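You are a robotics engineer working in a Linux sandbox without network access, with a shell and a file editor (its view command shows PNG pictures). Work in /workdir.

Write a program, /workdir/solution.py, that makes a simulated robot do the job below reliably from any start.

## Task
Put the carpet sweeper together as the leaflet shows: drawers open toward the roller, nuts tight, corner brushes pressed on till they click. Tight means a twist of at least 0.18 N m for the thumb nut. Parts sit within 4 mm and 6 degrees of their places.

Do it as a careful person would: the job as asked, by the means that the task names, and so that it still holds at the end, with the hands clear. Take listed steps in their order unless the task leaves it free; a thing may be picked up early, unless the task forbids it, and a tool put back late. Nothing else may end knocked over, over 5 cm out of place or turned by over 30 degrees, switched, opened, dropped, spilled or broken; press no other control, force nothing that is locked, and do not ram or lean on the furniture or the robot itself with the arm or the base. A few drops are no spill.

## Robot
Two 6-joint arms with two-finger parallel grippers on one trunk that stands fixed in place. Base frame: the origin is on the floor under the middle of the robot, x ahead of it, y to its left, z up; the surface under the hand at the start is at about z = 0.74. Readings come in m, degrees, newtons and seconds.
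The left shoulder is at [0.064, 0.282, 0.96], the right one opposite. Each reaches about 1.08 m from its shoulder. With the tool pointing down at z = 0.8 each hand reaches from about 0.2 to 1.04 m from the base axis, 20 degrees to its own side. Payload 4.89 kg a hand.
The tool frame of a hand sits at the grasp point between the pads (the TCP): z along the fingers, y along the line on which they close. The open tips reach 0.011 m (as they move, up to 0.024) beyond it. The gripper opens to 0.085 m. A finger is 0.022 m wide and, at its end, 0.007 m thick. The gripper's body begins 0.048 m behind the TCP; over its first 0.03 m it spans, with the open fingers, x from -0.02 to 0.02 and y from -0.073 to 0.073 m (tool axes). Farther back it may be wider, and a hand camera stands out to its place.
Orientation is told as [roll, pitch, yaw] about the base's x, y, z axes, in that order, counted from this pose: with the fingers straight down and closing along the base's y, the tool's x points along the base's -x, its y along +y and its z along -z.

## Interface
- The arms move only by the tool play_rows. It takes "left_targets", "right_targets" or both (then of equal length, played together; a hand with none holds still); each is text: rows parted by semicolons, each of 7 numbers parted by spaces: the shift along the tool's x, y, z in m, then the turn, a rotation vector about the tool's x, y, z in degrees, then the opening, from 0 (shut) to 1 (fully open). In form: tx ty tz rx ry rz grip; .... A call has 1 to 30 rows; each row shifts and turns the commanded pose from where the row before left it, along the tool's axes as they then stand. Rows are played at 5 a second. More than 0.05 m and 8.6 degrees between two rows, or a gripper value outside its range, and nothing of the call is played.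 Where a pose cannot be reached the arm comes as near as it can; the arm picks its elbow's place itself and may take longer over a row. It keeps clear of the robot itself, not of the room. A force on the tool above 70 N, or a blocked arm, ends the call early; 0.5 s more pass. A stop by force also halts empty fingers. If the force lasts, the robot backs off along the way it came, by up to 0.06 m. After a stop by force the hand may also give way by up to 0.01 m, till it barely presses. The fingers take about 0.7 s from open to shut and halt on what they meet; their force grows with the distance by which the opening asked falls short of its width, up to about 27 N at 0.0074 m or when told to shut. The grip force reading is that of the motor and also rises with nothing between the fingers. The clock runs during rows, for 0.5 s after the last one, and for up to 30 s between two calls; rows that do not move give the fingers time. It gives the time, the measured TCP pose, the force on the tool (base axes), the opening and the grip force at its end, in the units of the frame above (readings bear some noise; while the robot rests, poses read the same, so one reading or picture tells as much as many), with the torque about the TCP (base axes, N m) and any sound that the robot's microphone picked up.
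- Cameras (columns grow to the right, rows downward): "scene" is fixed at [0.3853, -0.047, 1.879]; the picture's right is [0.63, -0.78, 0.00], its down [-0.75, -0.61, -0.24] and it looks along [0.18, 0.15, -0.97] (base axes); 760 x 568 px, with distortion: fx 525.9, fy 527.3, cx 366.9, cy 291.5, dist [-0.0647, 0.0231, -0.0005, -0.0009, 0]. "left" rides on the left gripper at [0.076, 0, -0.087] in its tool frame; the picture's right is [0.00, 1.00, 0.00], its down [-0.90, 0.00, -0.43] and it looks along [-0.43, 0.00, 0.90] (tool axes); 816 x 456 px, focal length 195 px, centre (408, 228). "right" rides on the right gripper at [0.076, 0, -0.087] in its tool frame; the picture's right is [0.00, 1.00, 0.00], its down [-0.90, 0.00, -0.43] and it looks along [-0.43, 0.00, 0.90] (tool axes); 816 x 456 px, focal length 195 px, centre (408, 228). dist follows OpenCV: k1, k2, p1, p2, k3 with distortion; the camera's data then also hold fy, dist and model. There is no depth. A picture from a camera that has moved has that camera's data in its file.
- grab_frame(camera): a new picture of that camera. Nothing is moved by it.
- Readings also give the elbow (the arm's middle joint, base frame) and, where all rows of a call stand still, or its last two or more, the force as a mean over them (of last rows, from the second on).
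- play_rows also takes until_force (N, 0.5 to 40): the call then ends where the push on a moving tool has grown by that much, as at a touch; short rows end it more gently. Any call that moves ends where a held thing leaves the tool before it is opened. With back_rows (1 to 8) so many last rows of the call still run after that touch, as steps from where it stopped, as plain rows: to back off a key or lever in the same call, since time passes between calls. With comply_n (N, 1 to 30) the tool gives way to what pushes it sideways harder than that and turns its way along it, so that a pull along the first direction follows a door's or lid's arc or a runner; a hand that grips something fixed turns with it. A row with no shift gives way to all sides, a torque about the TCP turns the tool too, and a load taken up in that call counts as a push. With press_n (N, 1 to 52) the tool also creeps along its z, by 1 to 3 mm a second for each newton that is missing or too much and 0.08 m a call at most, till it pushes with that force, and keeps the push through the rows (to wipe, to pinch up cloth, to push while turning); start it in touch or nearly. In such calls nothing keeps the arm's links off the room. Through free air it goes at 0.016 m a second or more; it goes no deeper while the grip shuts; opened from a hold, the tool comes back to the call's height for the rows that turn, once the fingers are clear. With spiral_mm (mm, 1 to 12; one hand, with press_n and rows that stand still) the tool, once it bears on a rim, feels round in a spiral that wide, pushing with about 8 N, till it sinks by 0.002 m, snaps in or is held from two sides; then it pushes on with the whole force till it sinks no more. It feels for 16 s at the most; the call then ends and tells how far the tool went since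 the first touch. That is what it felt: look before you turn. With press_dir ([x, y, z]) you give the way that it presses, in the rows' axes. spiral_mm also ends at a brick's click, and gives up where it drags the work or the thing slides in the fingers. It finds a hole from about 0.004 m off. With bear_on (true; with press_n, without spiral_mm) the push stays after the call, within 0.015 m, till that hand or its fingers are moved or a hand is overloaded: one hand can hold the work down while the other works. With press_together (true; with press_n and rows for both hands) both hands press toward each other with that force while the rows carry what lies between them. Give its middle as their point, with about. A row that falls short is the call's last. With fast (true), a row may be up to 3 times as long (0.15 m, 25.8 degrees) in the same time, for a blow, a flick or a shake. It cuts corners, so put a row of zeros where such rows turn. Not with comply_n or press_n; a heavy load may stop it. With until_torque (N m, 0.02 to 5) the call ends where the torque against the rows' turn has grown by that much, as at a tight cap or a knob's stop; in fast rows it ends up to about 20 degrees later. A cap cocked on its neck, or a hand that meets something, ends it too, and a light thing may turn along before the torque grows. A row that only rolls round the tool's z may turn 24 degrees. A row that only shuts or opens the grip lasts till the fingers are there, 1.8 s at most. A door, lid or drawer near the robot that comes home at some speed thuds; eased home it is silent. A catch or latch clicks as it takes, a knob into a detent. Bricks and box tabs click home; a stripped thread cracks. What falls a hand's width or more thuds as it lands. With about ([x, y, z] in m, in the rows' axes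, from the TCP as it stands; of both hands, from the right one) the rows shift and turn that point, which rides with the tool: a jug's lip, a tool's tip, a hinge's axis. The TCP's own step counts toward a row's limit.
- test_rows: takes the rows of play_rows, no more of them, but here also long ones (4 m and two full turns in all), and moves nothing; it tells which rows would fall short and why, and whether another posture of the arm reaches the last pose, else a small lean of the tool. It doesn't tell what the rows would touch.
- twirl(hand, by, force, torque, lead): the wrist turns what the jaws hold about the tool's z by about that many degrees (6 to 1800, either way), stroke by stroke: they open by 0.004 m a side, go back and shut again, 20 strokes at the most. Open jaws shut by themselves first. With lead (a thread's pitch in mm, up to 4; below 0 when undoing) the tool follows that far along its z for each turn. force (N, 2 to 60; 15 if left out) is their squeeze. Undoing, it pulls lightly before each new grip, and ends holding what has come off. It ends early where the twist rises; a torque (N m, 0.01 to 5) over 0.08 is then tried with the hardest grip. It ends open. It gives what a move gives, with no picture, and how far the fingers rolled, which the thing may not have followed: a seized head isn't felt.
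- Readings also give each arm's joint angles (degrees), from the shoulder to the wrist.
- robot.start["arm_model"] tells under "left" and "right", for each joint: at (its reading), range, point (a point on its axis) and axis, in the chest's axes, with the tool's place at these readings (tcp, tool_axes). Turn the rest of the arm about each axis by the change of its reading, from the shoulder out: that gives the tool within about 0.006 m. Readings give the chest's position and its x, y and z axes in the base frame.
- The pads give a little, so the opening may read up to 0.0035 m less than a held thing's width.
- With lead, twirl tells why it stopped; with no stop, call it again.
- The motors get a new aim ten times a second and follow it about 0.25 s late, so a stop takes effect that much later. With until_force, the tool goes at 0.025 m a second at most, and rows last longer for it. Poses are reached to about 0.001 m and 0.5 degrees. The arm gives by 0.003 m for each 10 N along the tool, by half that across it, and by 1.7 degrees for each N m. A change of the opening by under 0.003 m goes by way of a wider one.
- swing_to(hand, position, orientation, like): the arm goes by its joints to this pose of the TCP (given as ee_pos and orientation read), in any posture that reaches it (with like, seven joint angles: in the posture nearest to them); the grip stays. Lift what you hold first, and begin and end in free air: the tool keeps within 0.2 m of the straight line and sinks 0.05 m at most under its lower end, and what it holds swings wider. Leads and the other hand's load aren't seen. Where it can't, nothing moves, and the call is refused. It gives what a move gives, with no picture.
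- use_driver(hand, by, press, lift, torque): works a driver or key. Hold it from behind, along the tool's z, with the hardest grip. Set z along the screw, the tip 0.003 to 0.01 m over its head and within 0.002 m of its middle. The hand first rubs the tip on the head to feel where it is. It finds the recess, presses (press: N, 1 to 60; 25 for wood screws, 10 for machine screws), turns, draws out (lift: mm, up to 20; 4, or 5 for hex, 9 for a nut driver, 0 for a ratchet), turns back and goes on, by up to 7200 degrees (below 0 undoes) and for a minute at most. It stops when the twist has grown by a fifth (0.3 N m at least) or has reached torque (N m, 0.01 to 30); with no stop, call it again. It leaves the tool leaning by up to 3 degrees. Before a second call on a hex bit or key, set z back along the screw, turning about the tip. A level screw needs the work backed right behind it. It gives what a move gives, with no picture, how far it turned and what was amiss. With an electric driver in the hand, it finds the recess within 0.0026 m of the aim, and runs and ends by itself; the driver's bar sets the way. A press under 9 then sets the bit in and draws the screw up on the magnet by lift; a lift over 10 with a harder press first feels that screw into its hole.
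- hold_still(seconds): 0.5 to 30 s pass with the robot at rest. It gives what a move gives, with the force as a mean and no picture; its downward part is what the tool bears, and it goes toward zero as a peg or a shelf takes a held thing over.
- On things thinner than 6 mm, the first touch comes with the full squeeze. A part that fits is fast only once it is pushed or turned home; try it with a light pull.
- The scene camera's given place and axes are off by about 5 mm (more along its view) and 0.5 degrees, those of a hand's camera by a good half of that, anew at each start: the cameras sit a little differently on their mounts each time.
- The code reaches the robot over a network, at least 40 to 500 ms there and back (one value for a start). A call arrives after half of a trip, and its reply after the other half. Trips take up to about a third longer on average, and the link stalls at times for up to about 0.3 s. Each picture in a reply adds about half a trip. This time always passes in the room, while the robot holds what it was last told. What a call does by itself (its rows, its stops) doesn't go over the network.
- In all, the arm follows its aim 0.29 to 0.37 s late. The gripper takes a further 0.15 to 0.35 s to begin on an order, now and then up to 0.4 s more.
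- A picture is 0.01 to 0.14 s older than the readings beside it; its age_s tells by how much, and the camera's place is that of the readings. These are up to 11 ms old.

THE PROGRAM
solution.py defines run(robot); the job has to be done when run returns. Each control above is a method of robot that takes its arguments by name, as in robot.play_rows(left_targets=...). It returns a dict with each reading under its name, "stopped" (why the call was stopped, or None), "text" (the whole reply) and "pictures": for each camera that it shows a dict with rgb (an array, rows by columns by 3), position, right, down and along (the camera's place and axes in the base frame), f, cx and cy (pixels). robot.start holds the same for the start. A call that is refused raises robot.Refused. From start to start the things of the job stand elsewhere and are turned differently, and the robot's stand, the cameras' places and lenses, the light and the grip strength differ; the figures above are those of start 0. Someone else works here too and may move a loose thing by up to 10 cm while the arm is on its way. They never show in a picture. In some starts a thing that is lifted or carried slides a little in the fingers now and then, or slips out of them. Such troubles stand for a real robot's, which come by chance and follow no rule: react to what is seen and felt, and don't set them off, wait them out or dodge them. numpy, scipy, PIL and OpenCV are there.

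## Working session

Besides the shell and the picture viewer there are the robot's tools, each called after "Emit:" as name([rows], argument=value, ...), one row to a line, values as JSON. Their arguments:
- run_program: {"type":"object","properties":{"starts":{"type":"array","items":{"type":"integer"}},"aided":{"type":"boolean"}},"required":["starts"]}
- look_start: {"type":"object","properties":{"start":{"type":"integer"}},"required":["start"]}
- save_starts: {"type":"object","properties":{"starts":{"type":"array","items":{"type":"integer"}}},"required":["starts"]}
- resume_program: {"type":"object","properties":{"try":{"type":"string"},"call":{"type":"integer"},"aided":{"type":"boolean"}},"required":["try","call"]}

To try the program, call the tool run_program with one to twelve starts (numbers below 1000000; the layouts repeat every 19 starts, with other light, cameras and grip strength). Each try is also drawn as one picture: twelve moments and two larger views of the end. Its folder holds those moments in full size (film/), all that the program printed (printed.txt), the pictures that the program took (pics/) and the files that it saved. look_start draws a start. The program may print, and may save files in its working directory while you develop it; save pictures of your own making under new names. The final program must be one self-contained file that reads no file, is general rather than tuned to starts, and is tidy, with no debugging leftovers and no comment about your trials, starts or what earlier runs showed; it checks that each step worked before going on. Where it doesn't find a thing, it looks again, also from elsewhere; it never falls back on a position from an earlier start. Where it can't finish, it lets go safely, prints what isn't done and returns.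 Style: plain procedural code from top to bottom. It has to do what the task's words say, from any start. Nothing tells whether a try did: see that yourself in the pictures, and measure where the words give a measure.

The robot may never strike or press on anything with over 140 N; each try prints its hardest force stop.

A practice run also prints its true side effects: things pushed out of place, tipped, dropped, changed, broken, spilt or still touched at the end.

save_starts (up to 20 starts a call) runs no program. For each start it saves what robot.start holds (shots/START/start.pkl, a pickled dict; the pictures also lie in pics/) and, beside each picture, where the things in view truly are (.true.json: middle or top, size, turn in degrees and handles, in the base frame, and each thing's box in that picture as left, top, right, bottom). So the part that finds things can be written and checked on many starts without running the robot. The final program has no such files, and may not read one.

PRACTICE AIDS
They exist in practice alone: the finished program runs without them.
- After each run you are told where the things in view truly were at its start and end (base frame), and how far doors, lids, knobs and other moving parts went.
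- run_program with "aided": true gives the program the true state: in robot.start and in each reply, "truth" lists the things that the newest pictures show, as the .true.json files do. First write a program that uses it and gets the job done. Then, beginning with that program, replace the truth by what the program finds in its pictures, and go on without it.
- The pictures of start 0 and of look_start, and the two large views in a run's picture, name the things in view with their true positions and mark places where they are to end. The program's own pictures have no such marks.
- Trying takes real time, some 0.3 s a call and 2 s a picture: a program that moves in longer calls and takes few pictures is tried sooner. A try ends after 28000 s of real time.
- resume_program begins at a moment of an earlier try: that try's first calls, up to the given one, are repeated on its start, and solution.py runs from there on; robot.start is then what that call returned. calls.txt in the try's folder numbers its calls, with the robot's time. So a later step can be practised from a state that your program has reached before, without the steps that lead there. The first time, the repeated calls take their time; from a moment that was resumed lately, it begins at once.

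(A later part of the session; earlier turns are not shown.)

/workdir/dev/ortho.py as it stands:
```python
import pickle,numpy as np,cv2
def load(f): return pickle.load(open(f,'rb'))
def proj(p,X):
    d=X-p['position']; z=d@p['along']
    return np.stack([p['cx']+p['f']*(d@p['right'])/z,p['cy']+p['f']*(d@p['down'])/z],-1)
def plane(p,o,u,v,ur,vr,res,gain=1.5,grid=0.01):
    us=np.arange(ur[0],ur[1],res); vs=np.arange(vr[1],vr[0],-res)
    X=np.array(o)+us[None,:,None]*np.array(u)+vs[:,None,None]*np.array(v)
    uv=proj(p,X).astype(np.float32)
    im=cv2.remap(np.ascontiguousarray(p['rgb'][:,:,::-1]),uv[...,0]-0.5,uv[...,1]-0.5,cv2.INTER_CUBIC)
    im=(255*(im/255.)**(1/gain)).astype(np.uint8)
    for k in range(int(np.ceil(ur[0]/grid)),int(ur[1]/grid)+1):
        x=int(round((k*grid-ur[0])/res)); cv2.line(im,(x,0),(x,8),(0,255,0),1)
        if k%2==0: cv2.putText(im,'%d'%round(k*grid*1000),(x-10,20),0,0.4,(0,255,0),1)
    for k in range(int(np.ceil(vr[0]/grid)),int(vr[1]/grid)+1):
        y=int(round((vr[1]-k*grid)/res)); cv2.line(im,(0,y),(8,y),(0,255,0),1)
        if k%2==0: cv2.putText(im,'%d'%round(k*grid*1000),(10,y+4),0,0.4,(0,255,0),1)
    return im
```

View /workdir/v/a.png

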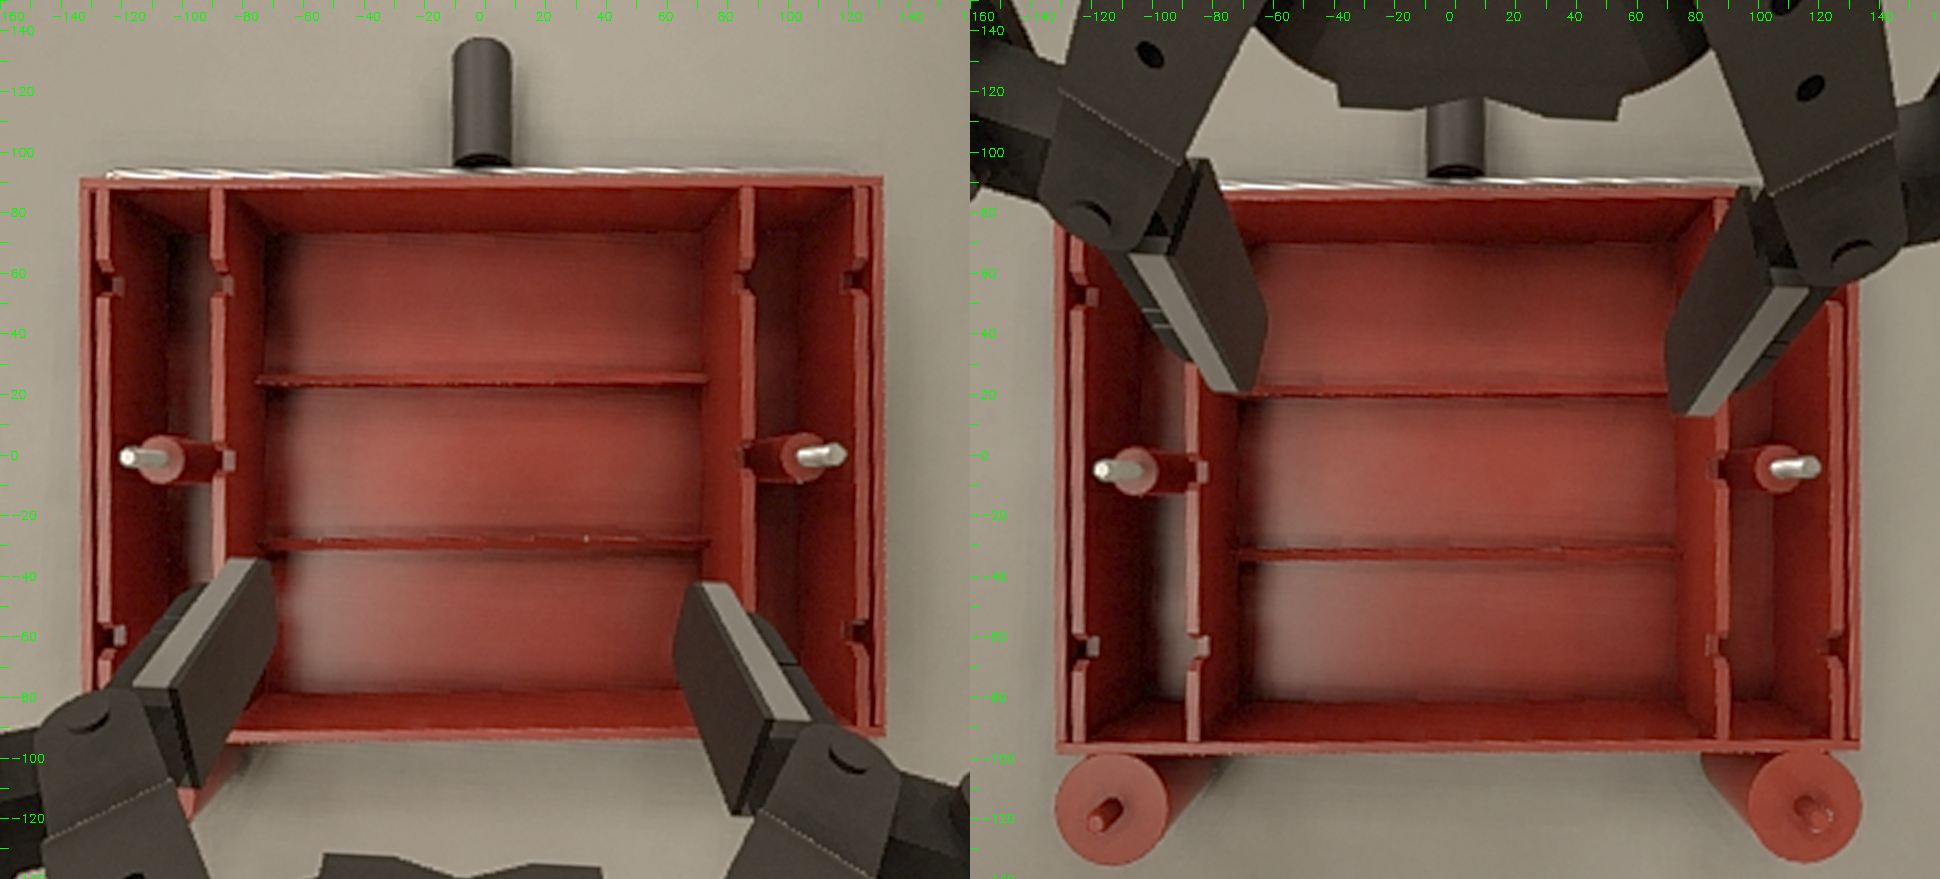

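View /workdir/v/b.png

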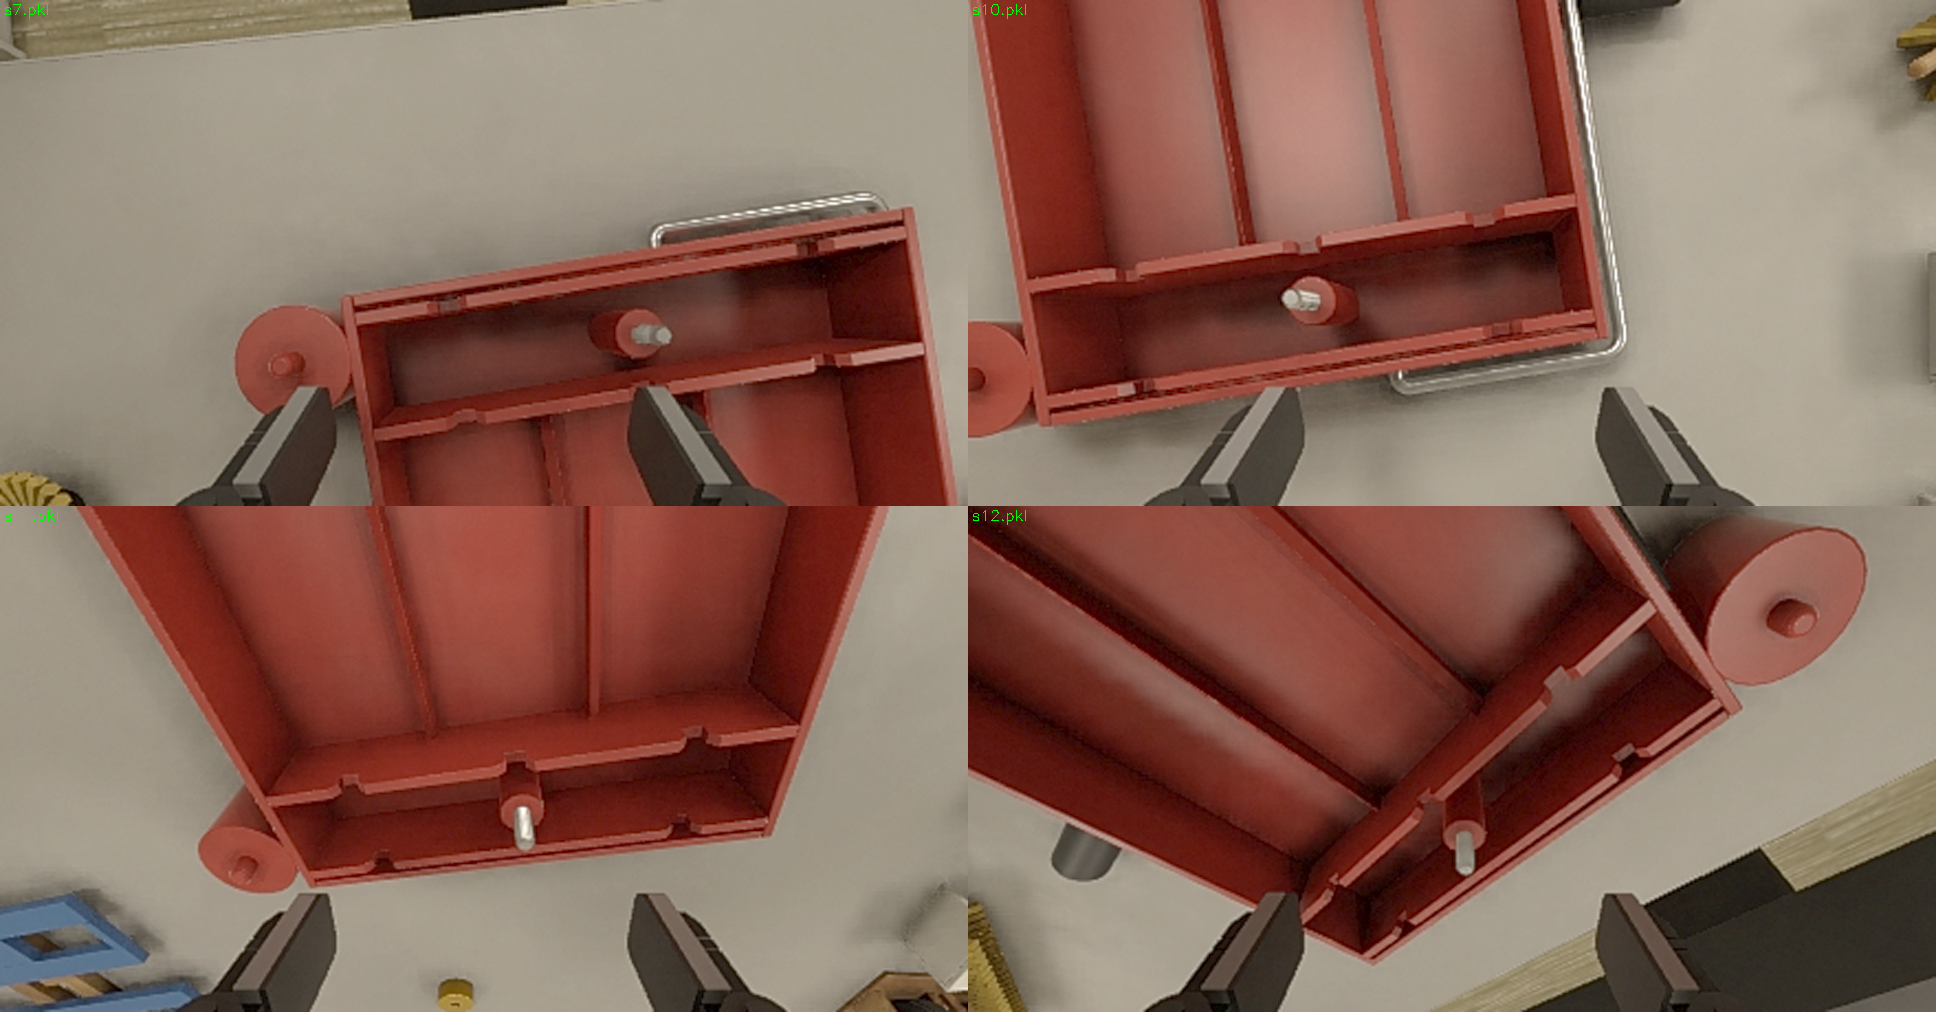

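```bash
cd /workdir; python3 - <<'EOF'
import pickle
for i in range(0,19):
    s=pickle.load(open(f'shots/{i}/start.pkl','rb'))
    P=s.get('pictures',s)
    print(i,[(c,P[c]['rgb'].shape[:2],P[c]['f'],P[c]['cx'],P[c]['cy'],P[c].get('dist') is not None,P[c]['rgb'].reshape(-1,3).mean(0).round().tolist()) for c in ('left','right')], s['left_joint angles'][6])
print(s.keys())
EOF
cat > dev/meas.py <<'EOF'
import pickle,numpy as np,cv2
from scipy.spatial.transform import Rotation as Rot
from scipy.ndimage import map_coordinates
def load(f):
    p=pickle.load(open(f,'rb')); p['A']=np.stack([p['right'],p['down'],p['along']],1)
    u,s,vt=np.linalg.svd(p['A']); p['A']=u@vt
    p['im']=p['rgb'].astype(np.float32); p['name']=f.split('/')[-1]
    return p
def cam(p,c): return p['position']+p['A']@(c[:3]/1000), p['A']@Rot.from_rotvec(np.radians(c[3:6])).as_matrix()
def proj(p,c,X):
    o,A=cam(p,c); d=(X-o)@A
    return np.stack([p['cx']-.5+p['f']*d[...,0]/d[...,2],p['cy']-.5+p['f']*d[...,1]/d[...,2]],-1)
def seg(a,b,n):
    a=np.array(a,float);b=np.array(b,float); t=(np.arange(n)+.5)/n
    return a+t[:,None]*(b-a), np.tile((b-a)/np.linalg.norm(b-a),(n,1))
def circ(c,r,n,u=(1,0,0),v=(0,1,0)):
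    t=np.arange(n)*2*np.pi/n; u=np.array(u,float); v=np.array(v,float)
    return np.array(c)+r*(np.cos(t)[:,None]*u+np.sin(t)[:,None]*v), -np.sin(t)[:,None]*u+np.cos(t)[:,None]*v
GM=np.zeros((456,816),np.uint8)
cv2.fillPoly(GM,[np.array([[100,456],[205,312],[270,298],[315,250],[345,250],[345,290],[322,340],[330,372],[355,347],[460,347],[487,372],[495,340],[470,290],[470,250],[500,250],[545,298],[610,312],[720,456]])],1)
GM=cv2.dilate(GM,np.ones((7,7),np.uint8))
def world(g,pre,X):
    R=Rot.from_euler('z',g[pre+'yaw'],degrees=True).as_matrix()
    return (X@R.T+[g[pre+'x'],g[pre+'y'],740])/1000
def blocked(o,X,boxes):
    hid=np.zeros(len(X),bool); d=o-X
    for lo,hi in boxes:
        lo=np.array(lo)+.4; hi=np.array(hi)-.4
        with np.errstate(all='ignore'):
            t0=(lo-X)/d; t1=(hi-X)/d
        tn=np.minimum(t0,t1).max(1); tf=np.maximum(t0,t1).min(1)
        hid|=(tf>np.maximum(tn,0))&(tn<1)
    return hid
def fit(views,g,free,model,pre,ranges=(3,2,1.5,1.2,1.2),cpre='c',verbose=True):
    """model(g,eye_local)-> list of (points,tangents), boxes"""
    def C(g): return np.array([g[cpre+str(i)] for i in range(6)])
    def pts(g,p):
        o,A=cam(p,C(g)); R=Rot.from_euler('z',g[pre+'yaw'],degrees=True).as_matrix()
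        eye=(o*1000-[g[pre+'x'],g[pre+'y'],740])@R
        E,B=model(g,eye); X=np.vstack([e[0] for e in E]); T=np.vstack([e[1] for e in E])
        return X,T,B,eye
    for rg in ranges:
        obs=[]
        for p in views:
            X,T,B,eye=pts(g,p); uv=proj(p,C(g),world(g,pre,X)); t=proj(p,C(g),world(g,pre,X+T*.1))-uv
            t/=np.linalg.norm(t,axis=1)[:,None]+1e-12; n=np.stack([-t[:,1],t[:,0]],1)
            ok=(uv[:,0]>5)&(uv[:,0]<810)&(uv[:,1]>5)&(uv[:,1]<450)&~blocked(eye,X,B)
            ok&=GM[np.clip(uv[:,1],0,455).astype(int),np.clip(uv[:,0],0,815).astype(int)]==0
            s=np.arange(-rg-.5,rg+.51,.25)
            def prof(d): 
                return sum(np.stack([map_coordinates(p['im'][...,k],(uv[:,None,:]+(s[None,:,None]+d)*n[:,None,:]+w*t[:,None,:]).transpose(2,0,1)[::-1],order=1) for k in range(3)],-1) for w in(-.7,0,.7))/3
            G=np.linalg.norm(prof(.7)-prof(-.7),axis=2)
            k=(G*np.exp(-.5*(s/(1.5*rg))**2)).argmax(1); kk=np.clip(k,1,len(s)-2); i=np.arange(len(k))
            for _ in range(3):
                kk=np.clip(kk+(G[i,kk+1]>G[i,kk]).astype(int)-(G[i,kk-1]>G[i,kk]).astype(int),1,len(s)-2)
            a,b,c=G[i,kk-1],G[i,kk],G[i,kk+1]
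            ok&=(b>=a)&(b>=c)&(b>10)
            off=s[kk]+.25*np.clip(.5*(a-c)/(a-2*b+c-1e-9),-1,1)
            obs.append((ok,uv+off[:,None]*n,n)); p['ok']=ok; p['uv']=uv; p['m']=uv+off[:,None]*n
        def res(g): return np.concatenate([((proj(p,C(g),world(g,pre,pts(g,p)[0]))-m)*n).sum(1)[ok] for p,(ok,m,n) in zip(views,obs)])
        for it in range(3):
            r=res(g); J=np.stack([(res({**g,k:g[k]+.01})-r)/.01 for k in free],1)
            w=1/(1+(r/max(.3,rg/4))**2)
            H=J.T@(J*w[:,None])+1e-2*np.eye(len(free)); d=-np.linalg.solve(H,J.T@(w*r))
            for k,x in zip(free,d): g[k]+=x
    r=res(g); sd=np.sqrt(np.diag(np.linalg.inv(H)))*.3
    if verbose:
        print('n',len(r),'med',np.median(abs(r)).round(3),' '.join('%s=%.2f(%.2f)'%(k,g[k],s) for k,s in zip(free,sd)))
    return g
def draw(p,crop=None,sc=3):
    im=cv2.resize((255*(p['rgb'][:,:,::-1]/255.)**(1/1.5)).astype(np.uint8),None,fx=sc,fy=sc,interpolation=cv2.INTER_CUBIC)
    for (u,v),ok in zip(p['uv'],p['ok']):
        if abs(u)<2000 and abs(v)<2000: cv2.circle(im,(int((u+.5)*sc),int((v+.5)*sc)),1,(0,255,0) if ok else (255,100,0),-1)
    return im if crop is None else im[crop[1]*sc:crop[3]*sc,crop[0]*sc:crop[2]*sc]
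EOF
cat > dev/m_shell.py <<'EOF'
from meas import *
R='/workdir/runs/003_start0/'
V=[load(R+'s%d.pkl'%i) for i in range(15)]
g=dict(x=462.5,y=17,yaw=3,a=132,b=93,h=37,ai=129,bi=90,w0=86,w1=90,w2=123,w3=127,px=114,py=-113,pr=18,ph=39,sx=106,br=7,bh=37,sr=3,sh=57,gr=3.5,gh=48,**{'c%d'%i:0 for i in range(6)})
def sil(c,r,z0,z1,eye,n):
    d=eye[:2]-c; L=np.linalg.norm(d); a=np.arctan2(d[1],d[0]); b=np.arccos(min(1,r/L))
    return [seg([*(c+r*np.array([np.cos(a+s*b),np.sin(a+s*b)])),z0],[*(c+r*np.array([np.cos(a+s*b),np.sin(a+s*b)])),z1],n) for s in(-1,1)]
def model1(g,eye):
    a,b,h=g['a'],g['b'],g['h']; E=[];B=[]
    for s in(-1,1):
        E+=[seg([s*a,-b,h],[s*a,b,h],40),seg([-a,s*b,h],[a,s*b,h],60)]
        E+=[circ([s*g['px'],g['py'],g['ph']],g['pr'],40)]+sil(np.array([s*g['px'],g['py']]),g['pr'],3,g['ph']-3,eye,8)
    B.append(([-a,-b,0],[a,b,h]))
    return E,B
def model2(g,eye):
    E,B=model1(g,eye); a,b,h=g['a'],g['b'],g['h']
    for s in(-1,1):
        E+=[seg([-80,s*g['bi'],h],[80,s*g['bi'],h],40)]
        for w in('w0','w1','w2'):
            for y0,y1 in((-88,-66),(-50,-8),(8,50),(66,88)): E.append(seg([s*g[w],y0,h],[s*g[w],y1,h],8))
        E+=[circ([s*g['sx'],0,g['bh']],g['br'],16)]+sil(np.array([s*g['sx'],0]),g['sr'],41,53,eye,6)
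        E+=sil(np.array([s*g['px'],g['py']]),g['gr'],g['ph']+2,g['ph']+7,eye,4)
    return E,B
if __name__=='__main__':
    cs=['c%d'%i for i in range(6)]
    fit(V,g,['x','y','yaw']+cs,model1,'',(8,6,4,3))
    fit(V,g,['x','y','yaw','a','b','h','px','py','pr','ph']+cs,model1,'',(3,2,2,1.5))
    fit(V,g,['x','y','yaw','a','b','h','px','py','pr','ph','bi','w0','w1','w2','sx','br','bh','sr','gr']+cs,model2,'',(2,1.5,1.2,1))
    pickle.dump(g,open('/workdir/dev/g_shell.pkl','wb'))
    for p in V:
        gg=dict(g); fit([p],gg,['x','y','yaw'],model2,'',(1.5,1),verbose=False); print(p['name'],*['%.2f'%(gg[k]-g[k]) for k in('x','y','yaw')],end=' | ')
    cv2.imwrite('/workdir/v/a.png',np.hstack([draw(V[2],(250,110,570,340)),draw(V[11],(250,110,570,340))]))
EOF
cd dev; time python3 m_shell.py
```

```text
0 [('left', (456, 816), 194.9, 408.0, 228.0, False, [93.0, 81.0, 66.0]), ('right', (456, 816), 194.9, 408.0, 228.0, False, [93.0, 82.0, 69.0])] -1.5
1 [('left', (456, 816), 194.9, 408.0, 228.0, False, [73.0, 67.0, 52.0]), ('right', (456, 816), 194.9, 408.0, 228.0, False, [73.0, 68.0, 54.0])] -5.3
2 [('left', (456, 816), 194.9, 408.0, 228.0, False, [75.0, 70.0, 56.0]), ('right', (456, 816), 194.9, 408.0, 228.0, False, [82.0, 75.0, 61.0])] -1.5
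3 [('left', (456, 816), 194.9, 408.0, 228.0, False, [84.0, 75.0, 62.0]), ('right', (456, 816), 194.9, 408.0, 228.0, False, [86.0, 74.0, 60.0])] 0.5
4 [('left', (456, 816), 194.9, 408.0, 228.0, False, [87.0, 80.0, 69.0]), ('right', (456, 816), 194.9, 408.0, 228.0, False, [77.0, 72.0, 61.0])] -16.7
5 [('left', (456, 816), 194.9, 408.0, 228.0, False, [83.0, 77.0, 66.0]), ('right', (456, 816), 194.9, 408.0, 228.0, False, [84.0, 78.0, 67.0])] 13.0
6 [('left', (456, 816), 194.9, 408.0, 228.0, False, [76.0, 73.0, 60.0]), ('right', (456, 816), 194.9, 408.0, 228.0, False, [88.0, 80.0, 65.0])] 9.8
7 [('left', (456, 816), 194.9, 408.0, 228.0, False, [77.0, 73.0, 59.0]), ('right', (456, 816), 194.9, 408.0, 228.0, False, [71.0, 66.0, 55.0])] 4.8
8 [('left', (456, 816), 194.9, 408.0, 228.0, False, [87.0, 79.0, 65.0]), ('right', (456, 816), 194.9, 408.0, 228.0, False, [81.0, 74.0, 60.0])] 2.0
9 [('left', (456, 816), 194.9, 408.0, 228.0, False, [82.0, 76.0, 65.0]), ('right', (456, 816), 194.9, 408.0, 228.0, False, [83.0, 78.0, 67.0])] -8.1
10 [('left', (456, 816), 194.9, 408.0, 228.0, False, [91.0, 79.0, 58.0]), ('right', (456, 816), 194.9, 408.0, 228.0, False, [79.0, 73.0, 60.0])] -47.4
11 [('left', (456, 816), 194.9, 408.0, 228.0, False, [88.0, 84.0, 72.0]), ('right', (456, 816), 194.9, 408.0, 228.0, False, [98.0, 90.0, 76.0])] 15.8
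12 [('left', (456, 816), 194.9, 408.0, 228.0, False, [65.0, 60.0, 47.0]), ('right', (456, 816), 194.9, 408.0, 228.0, False, [65.0, 59.0, 50.0])] -53.8
13 [('left', (456, 816), 194.9, 408.0, 228.0, False, [79.0, 72.0, 59.0]), ('right', (456, 816), 194.9, 408.0, 228.0, False, [85.0, 80.0, 67.0])] 7.6
14 [('left', (456, 816), 194.9, 408.0, 228.0, False, [82.0, 77.0, 63.0]), ('right', (456, 816), 194.9, 408.0, 228.0, False, [78.0, 71.0, 58.0])] 12.0
15 [('left', (456, 816), 194.9, 408.0, 228.0, False, [97.0, 89.0, 74.0]), ('right', (456, 816), 194.9, 408.0, 228.0, False, [95.0, 83.0, 66.0])] 3.2
16 [('left', (456, 816), 194.9, 408.0, 228.0, False, [92.0, 84.0, 71.0]), ('right', (456, 816), 194.9, 408.0, 228.0, False, [98.0, 93.0, 83.0])] -7.2
17 [('left', (456, 816), 194.9, 408.0, 228.0, False, [92.0, 84.0, 71.0]), ('right', (456, 816), 194.9, 408.0, 228.0, False, [80.0, 78.0, 68.0])] -0.6
18 [('left', (456, 816), 194.9, 408.0, 228.0, False, [85.0, 78.0, 64.0]), ('right', (456, 816), 194.9, 408.0, 228.0, False, [74.0, 70.0, 60.0])] 8.0
dict_keys(['stopped', 'text', 'time', 'left_ee_pos', 'left_orientation', 'left_ft_force', 'left_ft_torque', 'left_opening', 'left_gripper_force', 'left_joint angles', 'left_elbow', 'right_ee_pos', 'right_orientation', 'right_ft_force', 'right_ft_torque', 'right_opening', 'right_gripper_force', 'right_joint angles', 'right_elbow', 'chest position', 'chest axes', 'pictures', 'arm_model'])
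n 2647 med 0.932 x=462.91(0.01) y=18.36(0.01) yaw=3.23(0.01) c0=0.78(0.03) c1=0.46(0.03) c2=-2.56(0.01) c3=-0.33(0.01) c4=-0.03(0.00) c5=-0.23(0.01)
n 2826 med 0.24 x=461.92(0.01) y=18.88(0.01) yaw=3.29(0.01) a=130.24(0.01) b=92.08(0.02) h=37.59(0.03) px=114.98(0.02) py=-113.78(0.02) pr=18.75(0.01) ph=38.05(0.04) c0=0.42(0.02) c1=1.57(0.03) c2=-1.88(0.03) c3=-0.08(0.01) c4=0.05(0.00) c5=-0.01(0.01)
n 5447 med 0.208 x=461.98(0.01) y=18.82(0.01) yaw=3.25(0.00) a=130.17(0.01) b=91.89(0.01) h=37.72(0.02) px=114.98(0.02) py=-113.76(0.02) pr=18.75(0.01) ph=37.86(0.03) bi=88.41(0.02) w0=85.92(0.01) w1=90.06(0.01) w2=123.88(0.01) sx=106.34(0.04) br=7.00(3.00) bh=37.00(3.00) sr=1.67(0.03) gr=3.87(0.03) c0=0.55(0.02) c1=1.52(0.02) c2=-1.72(0.02) c3=-0.09(0.01) c4=0.01(0.00) c5=-0.00(0.00)
s0.pkl -0.18 -0.07 0.07 | s1.pkl -0.21 -0.09 -0.00 | s2.pkl 0.05 -0.08 0.02 | s3.pkl -0.06 0.02 0.02 | s4.pkl 0.26 0.17 -0.10 | s5.pkl 0.09 0.18 -0.07 | s6.pkl -0.10 0.26 -0.05 | s7.pkl 0.04 0.10 -0.01 | s8.pkl -0.04 -0.08 0.03 | s9.pkl 0.34 -0.04 -0.02 | s10.pkl 0.07 0.10 -0.04 | s11.pkl -0.10 0.43 -0.04 | s12.pkl 0.02 -0.18 -0.05 | s13.pkl -0.07 -0.21 -0.00 | s14.pkl -0.02 0.01 -0.01 | 
real	0m43.622s
user	0m32.844s
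sys	0m0.653s
```

View /workdir/v/a.png

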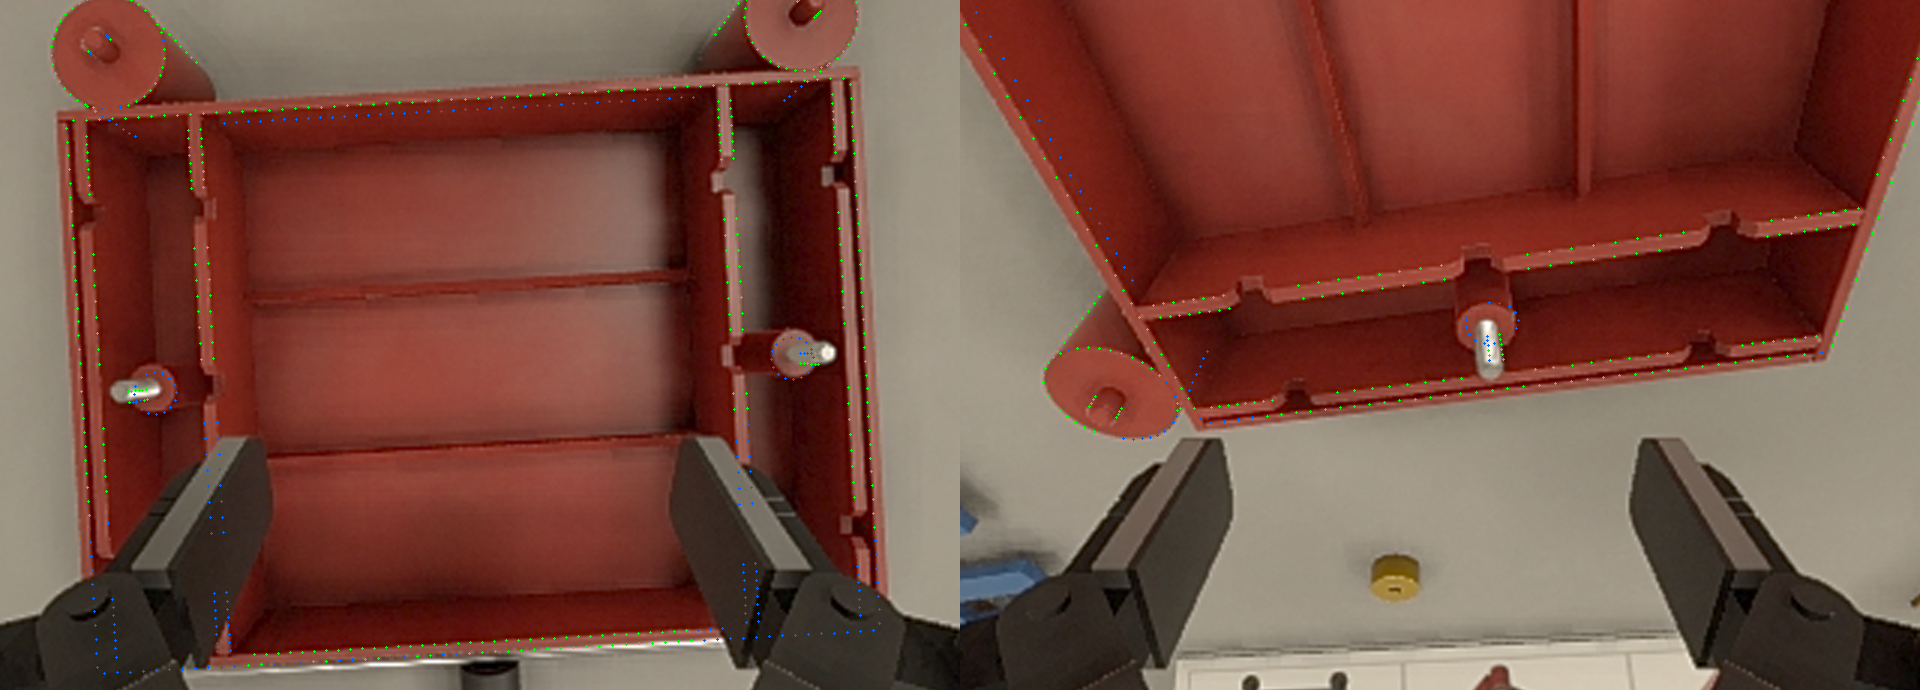

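```bash
cd /workdir/dev; cat > m_shell2.py <<'EOF'
from m_shell import *
import ortho
g=pickle.load(open('g_shell.pkl','rb')); cs=['c%d'%i for i in range(6)]
g.update(a=133,ai=130,w3=128,sr=3,br=7.5,bh=37.9,b=92,rb=30,rh=10,fl=3)
def model3(g,eye):
    E,B=model2(g,eye); h=g['h']
    for s in(-1,1):
        for w in('w3','ai'):
            for y0,y1 in((-88,-66),(-50,-8),(8,50),(66,88)): E.append(seg([s*g[w],y0,h],[s*g[w],y1,h],4))
    B=[([-g['a'],-g['b'],0],[g['a'],g['b'],36])]
    return E,B
fit(V,g,['x','y','yaw','a','b','h','px','py','pr','ph','bi','w0','w1','w2','w3','ai','sx','br','bh','sr','gr']+cs,model3,'',(1.5,1.2,1,1))
pickle.dump(g,open('g_shell2.pkl','wb'))
EOF
python3 m_shell2.py
cat > m_shell3.py <<'EOF'
from m_shell import *
import ortho
g=pickle.load(open('g_shell2.pkl','rb')); c=np.array([g['c%d'%i] for i in range(6)])
def P(n):
    p=load(R+n+'.pkl'); o,A=cam(p,c); return dict(p,position=o,right=A[:,0],down=A[:,1],along=A[:,2])
a=np.radians(g['yaw']); u=np.array([np.cos(a),np.sin(a),0]); v=np.array([-np.sin(a),np.cos(a),0]); z=np.array([0,0,1.]); O=np.array([g['x']/1000,g['y']/1000,.74])
ims=[ortho.plane(P('s11'),O+u*.086,v,z,(-.14,.1),(-.004,.062),.000125,1.8,.005),
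ortho.plane(P('s11'),O+u*.106,v,z,(-.14,.1),(.02,.062),.000125,1.8,.005),
ortho.plane(P('s11'),O+u*.115,v,z,(-.14,.1),(.02,.062),.000125,1.8,.005),
ortho.plane(P('s10'),O+z*.038,v,u,(-.14,.1),(.078,.14),.000125,1.8,.005)]
cv2.imwrite('/workdir/v/a.png',np.vstack(ims))
EOF
python3 m_shell3.py
```

```text
n 6249 med 0.211 x=461.98(0.01) y=18.84(0.01) yaw=3.25(0.00) a=133.66(0.01) b=91.89(0.01) h=37.68(0.02) px=114.98(0.02) py=-113.78(0.02) pr=18.75(0.01) ph=37.82(0.03) bi=88.36(0.02) w0=85.93(0.01) w1=90.06(0.01) w2=123.89(0.01) w3=127.98(0.02) ai=130.16(0.02) sx=106.81(0.03) br=6.89(0.03) bh=37.41(0.06) sr=2.54(0.03) gr=3.87(0.03) c0=0.58(0.01) c1=1.45(0.02) c2=-1.70(0.02) c3=-0.11(0.00) c4=0.01(0.00) c5=-0.00(0.00)
```

View /workdir/v/a.png

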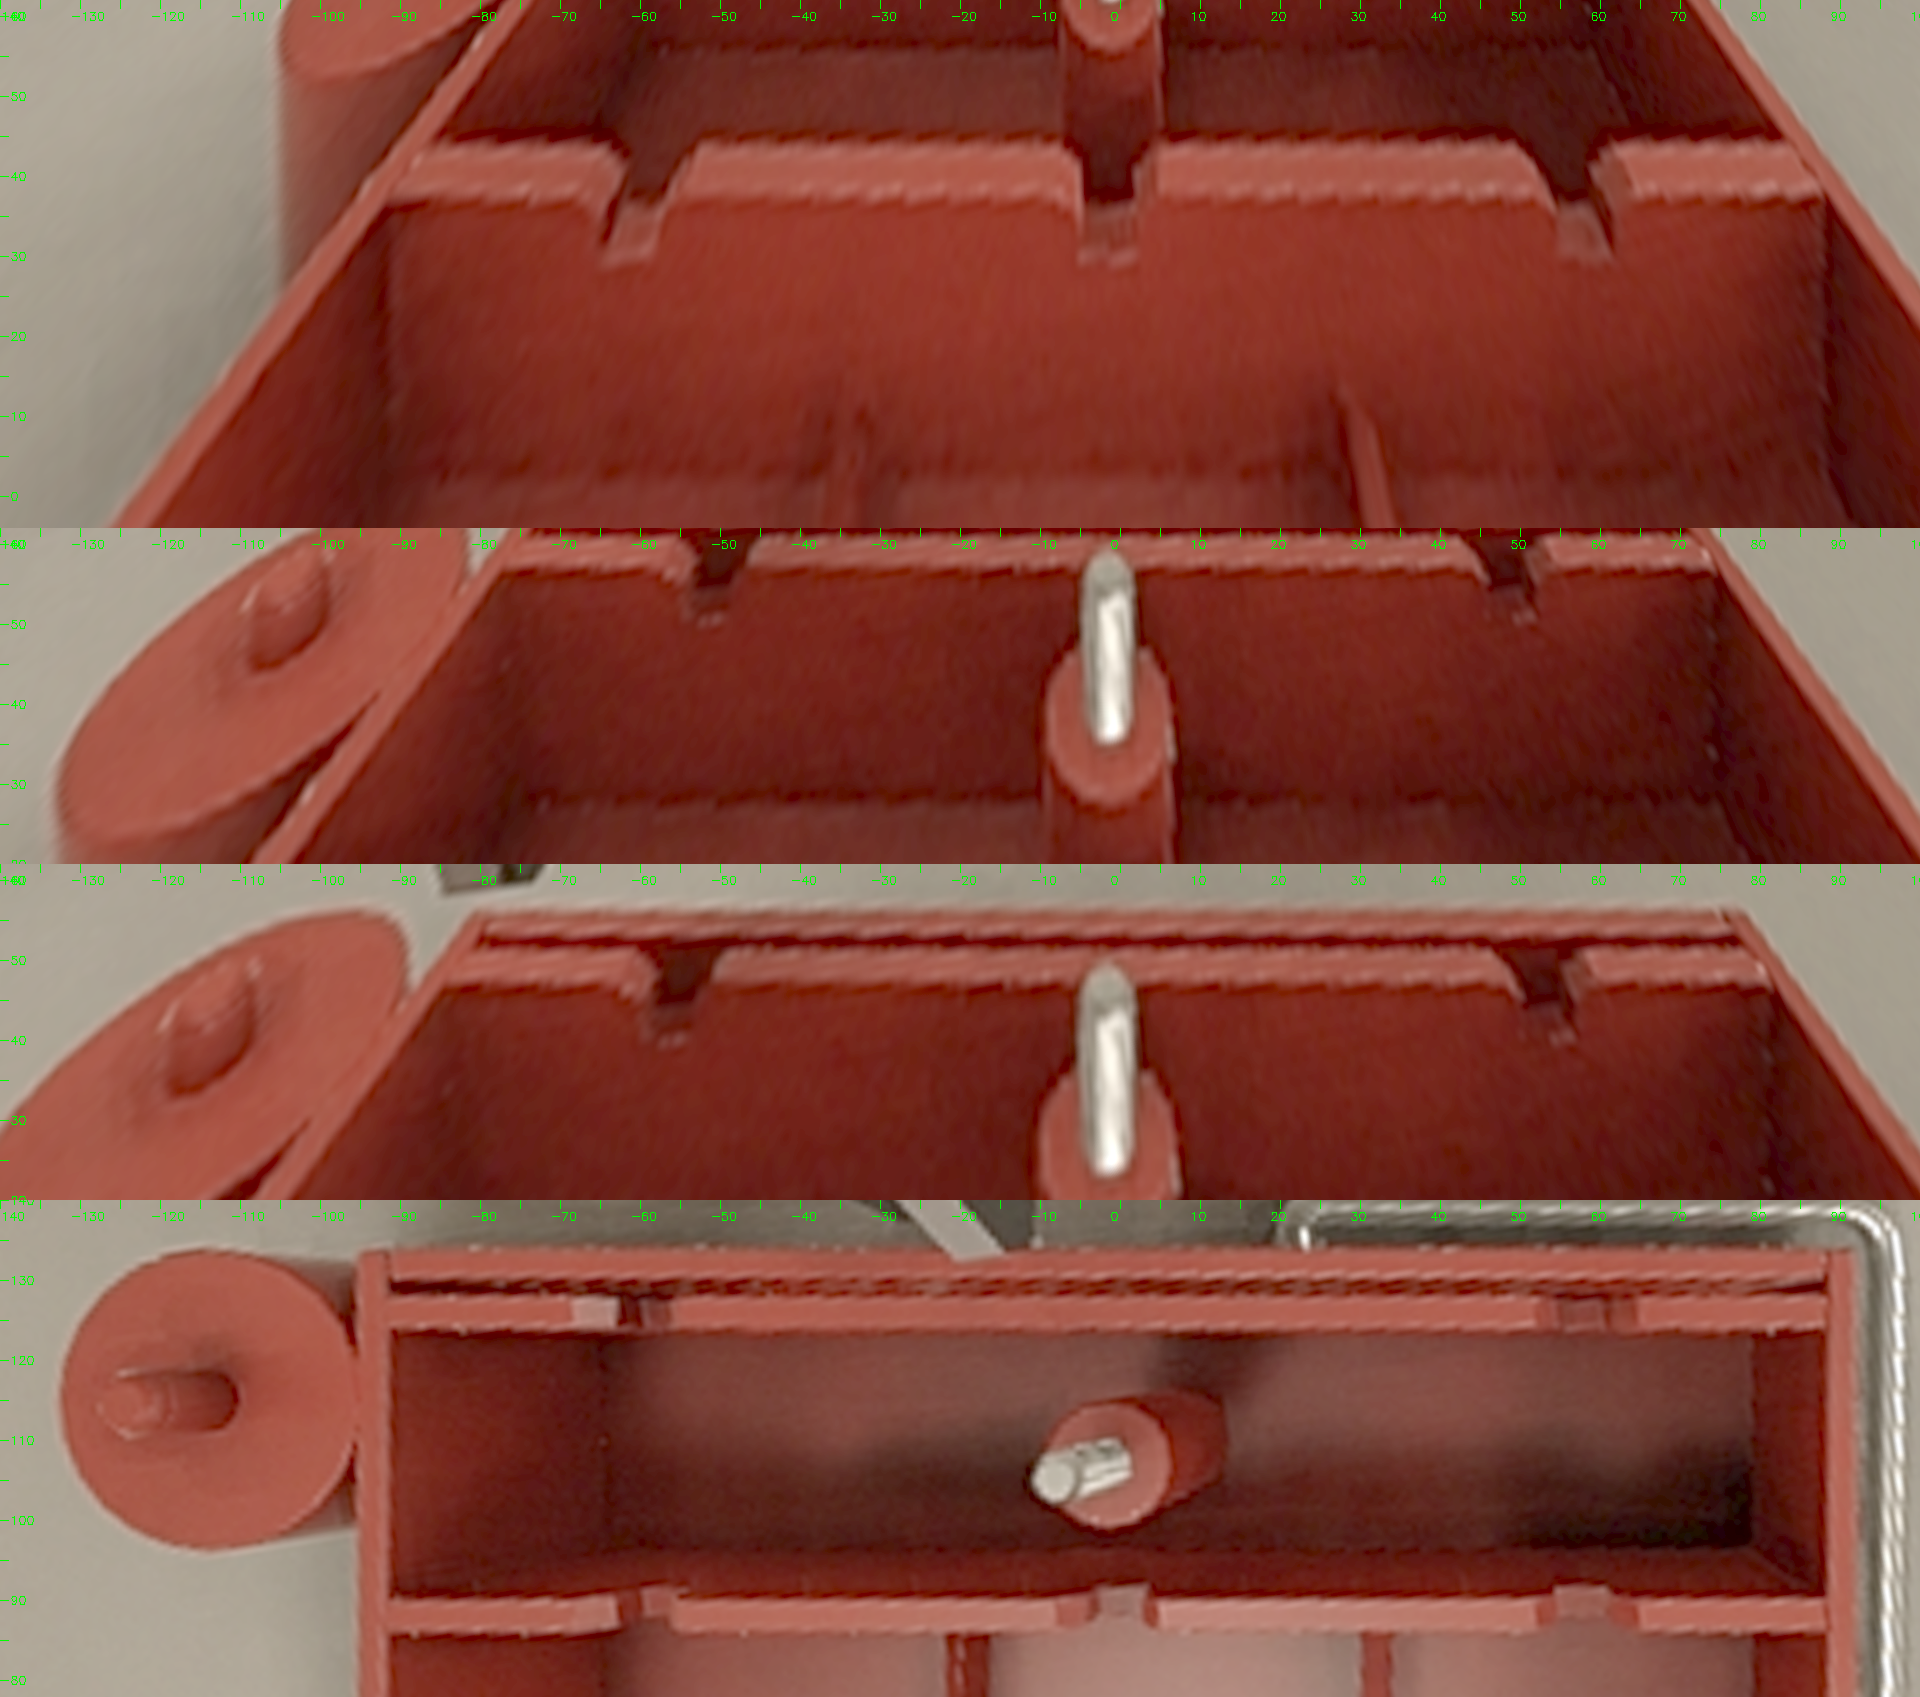

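```bash
cd /workdir/dev; cat > m_shell2.py <<'EOF'
from m_shell import *
import ortho
g=pickle.load(open('g_shell2.pkl','rb')); cs=['c%d'%i for i in range(6)]
g.update(y=17.15,x=462.07,b=93.6,bi=90,py=-112.1,sr=3,br=7.5,bh=37.8,r0=30,r1=33,rh=10,fl=3,sy=0,n0=53.5,n1=66.5,n2=6.5)
def model3(g,eye):
    E,B=model2(g,eye); h=g['h']
    for s in(-1,1):
        for w in('w3','ai'):
            for y0,y1 in((-88,-68),(-50,-8),(8,50),(68,88)): E.append(seg([s*g[w],y0,h],[s*g[w],y1,h],4))
    B=[([-g['a'],-g['b'],0],[g['a'],g['b'],36])]
    return E,B
def ribs(g,eye):
    E=[]
    for s in(-1,1):
        E+=[seg([-70,s*g[k],g['rh']],[70,s*g[k],g['rh']],30) for k in('r0','r1')]
    return E,[]
fit(V,g,['x','y','yaw','a','b','h','px','py','pr','ph','bi','w0','w1','w2','w3','ai','sx','br','bh','sr','gr']+cs,model3,'',(1.5,1.2,1,1))
fit(V,g,['r0','r1','rh'],ribs,'',(1.5,1.2,1,1))
pickle.dump(g,open('g_shell3.pkl','wb'))
c=np.array([g['c%d'%i] for i in range(6)])
def P(n):
    p=load(R+n+'.pkl'); o,A=cam(p,c); return dict(p,position=o,right=A[:,0],down=A[:,1],along=A[:,2])
a=np.radians(g['yaw']); u=np.array([np.cos(a),np.sin(a),0]); v=np.array([-np.sin(a),np.cos(a),0]); z=np.array([0,0,1.]); O=np.array([g['x']/1000,g['y']/1000,.74])
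# notch positions from the brightness along the wall tops
for n,xs in (('s10',(88,126)),('s9',(88,126)),('s7',(-88,-126)),('s8',(-88,-126)),('s0',(-88,88))):
    p=P(n)
    for x in xs:
        ys=np.arange(-85,85,.1); uv=ortho.proj(p,O+z*.0378+u*x/1000+ys[:,None]*v/1000)-.5
        I=map_coordinates(p['im'].sum(2),uv.T[::-1],order=3); d=abs(np.gradient(I))
        from scipy.signal import find_peaks
        k,_=find_peaks(d,height=2.0,distance=15); print(n,x,ys[k].round(1))
ims=[ortho.plane(P('s12'),O+v*g['py']/1000,u,z,(-.14,-.09),(.03,.062),.0001,1.8,.005),ortho.plane(P('s11'),O+u*.115,v,z,(-.14,-.09),(.03,.062),.0001,1.8,.005),ortho.plane(P('s11'),O+u*.107,v,z,(-.025,.025),(.03,.062),.0001,1.8,.005)]
cv2.imwrite('/workdir/v/a.png',np.hstack([i[:319] for i in ims]))
EOF
python3 m_shell2.py
```

```text
n 6812 med 0.199 x=462.08(0.01) y=17.08(0.01) yaw=3.24(0.00) a=133.64(0.01) b=93.66(0.01) h=37.67(0.02) px=114.97(0.02) py=-112.00(0.02) pr=18.74(0.01) ph=37.82(0.03) bi=90.13(0.01) w0=85.92(0.01) w1=90.05(0.01) w2=123.88(0.01) w3=128.00(0.02) ai=130.16(0.02) sx=106.98(0.02) br=7.79(0.02) bh=37.89(0.05) sr=2.99(0.02) gr=3.86(0.03) c0=0.53(0.01) c1=1.49(0.02) c2=-1.68(0.02) c3=-0.11(0.00) c4=0.02(0.00) c5=0.01(0.00)
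n 1241 med 0.487 r0=29.70(0.02) r1=33.25(0.02) rh=10.96(0.06)
s10 88 [-66.7 -61.3 -58.  -54.6  -6.4  -3.6  -1.2   2.2   4.5   6.6  53.7  56.3
  58.8  62.2  66.7]
s10 126 [-66.8 -61.3 -58.2 -56.2 -54.5  53.4  56.3  58.5  62.1  66.5]
s9 88 [-66.5 -63.9 -60.1 -57.4 -55.9 -53.2 -40.4  -4.9  -0.6   1.8   6.5  53.5
  55.7  57.7  60.5  66.2]
s9 126 [-78.5 -66.3 -61.  -57.7 -53.5 -16.5  53.4  55.6  60.4  66.1]
s7 -88 [-66.  -62.7 -58.8 -55.9 -53.1  -6.5  -4.9  -1.5   0.1   5.7   7.5  54.
  55.6  57.2  61.   66.2]
s7 -126 [-66.3 -62.9 -59.1 -55.1 -53.4  54.   57.4  61.1  66.3]
s8 -88 [-66.9 -61.1 -56.9 -54.   -6.6  -2.2   0.5   4.7   7.7  10.6  14.9  53.3
  56.6  63.5  66.6]
s8 -126 [-67.  -61.1 -57.  -54.4 -52.6   2.5  53.5  57.7  61.1  63.2  66.3]
s0 -88 [-54.9 -53.4 -51.5 -49.9 -48.4 -37.7  -6.3  -3.4   2.9   4.6   6.4   8.1
  53.5  55.5  62.4  66.4]
s0 88 [-77.6 -71.1 -67.6 -55.8 -54.2 -51.4  -6.9  -3.9   3.1   4.6   6.1  53.4
  55.5  62.4  66.4]
```

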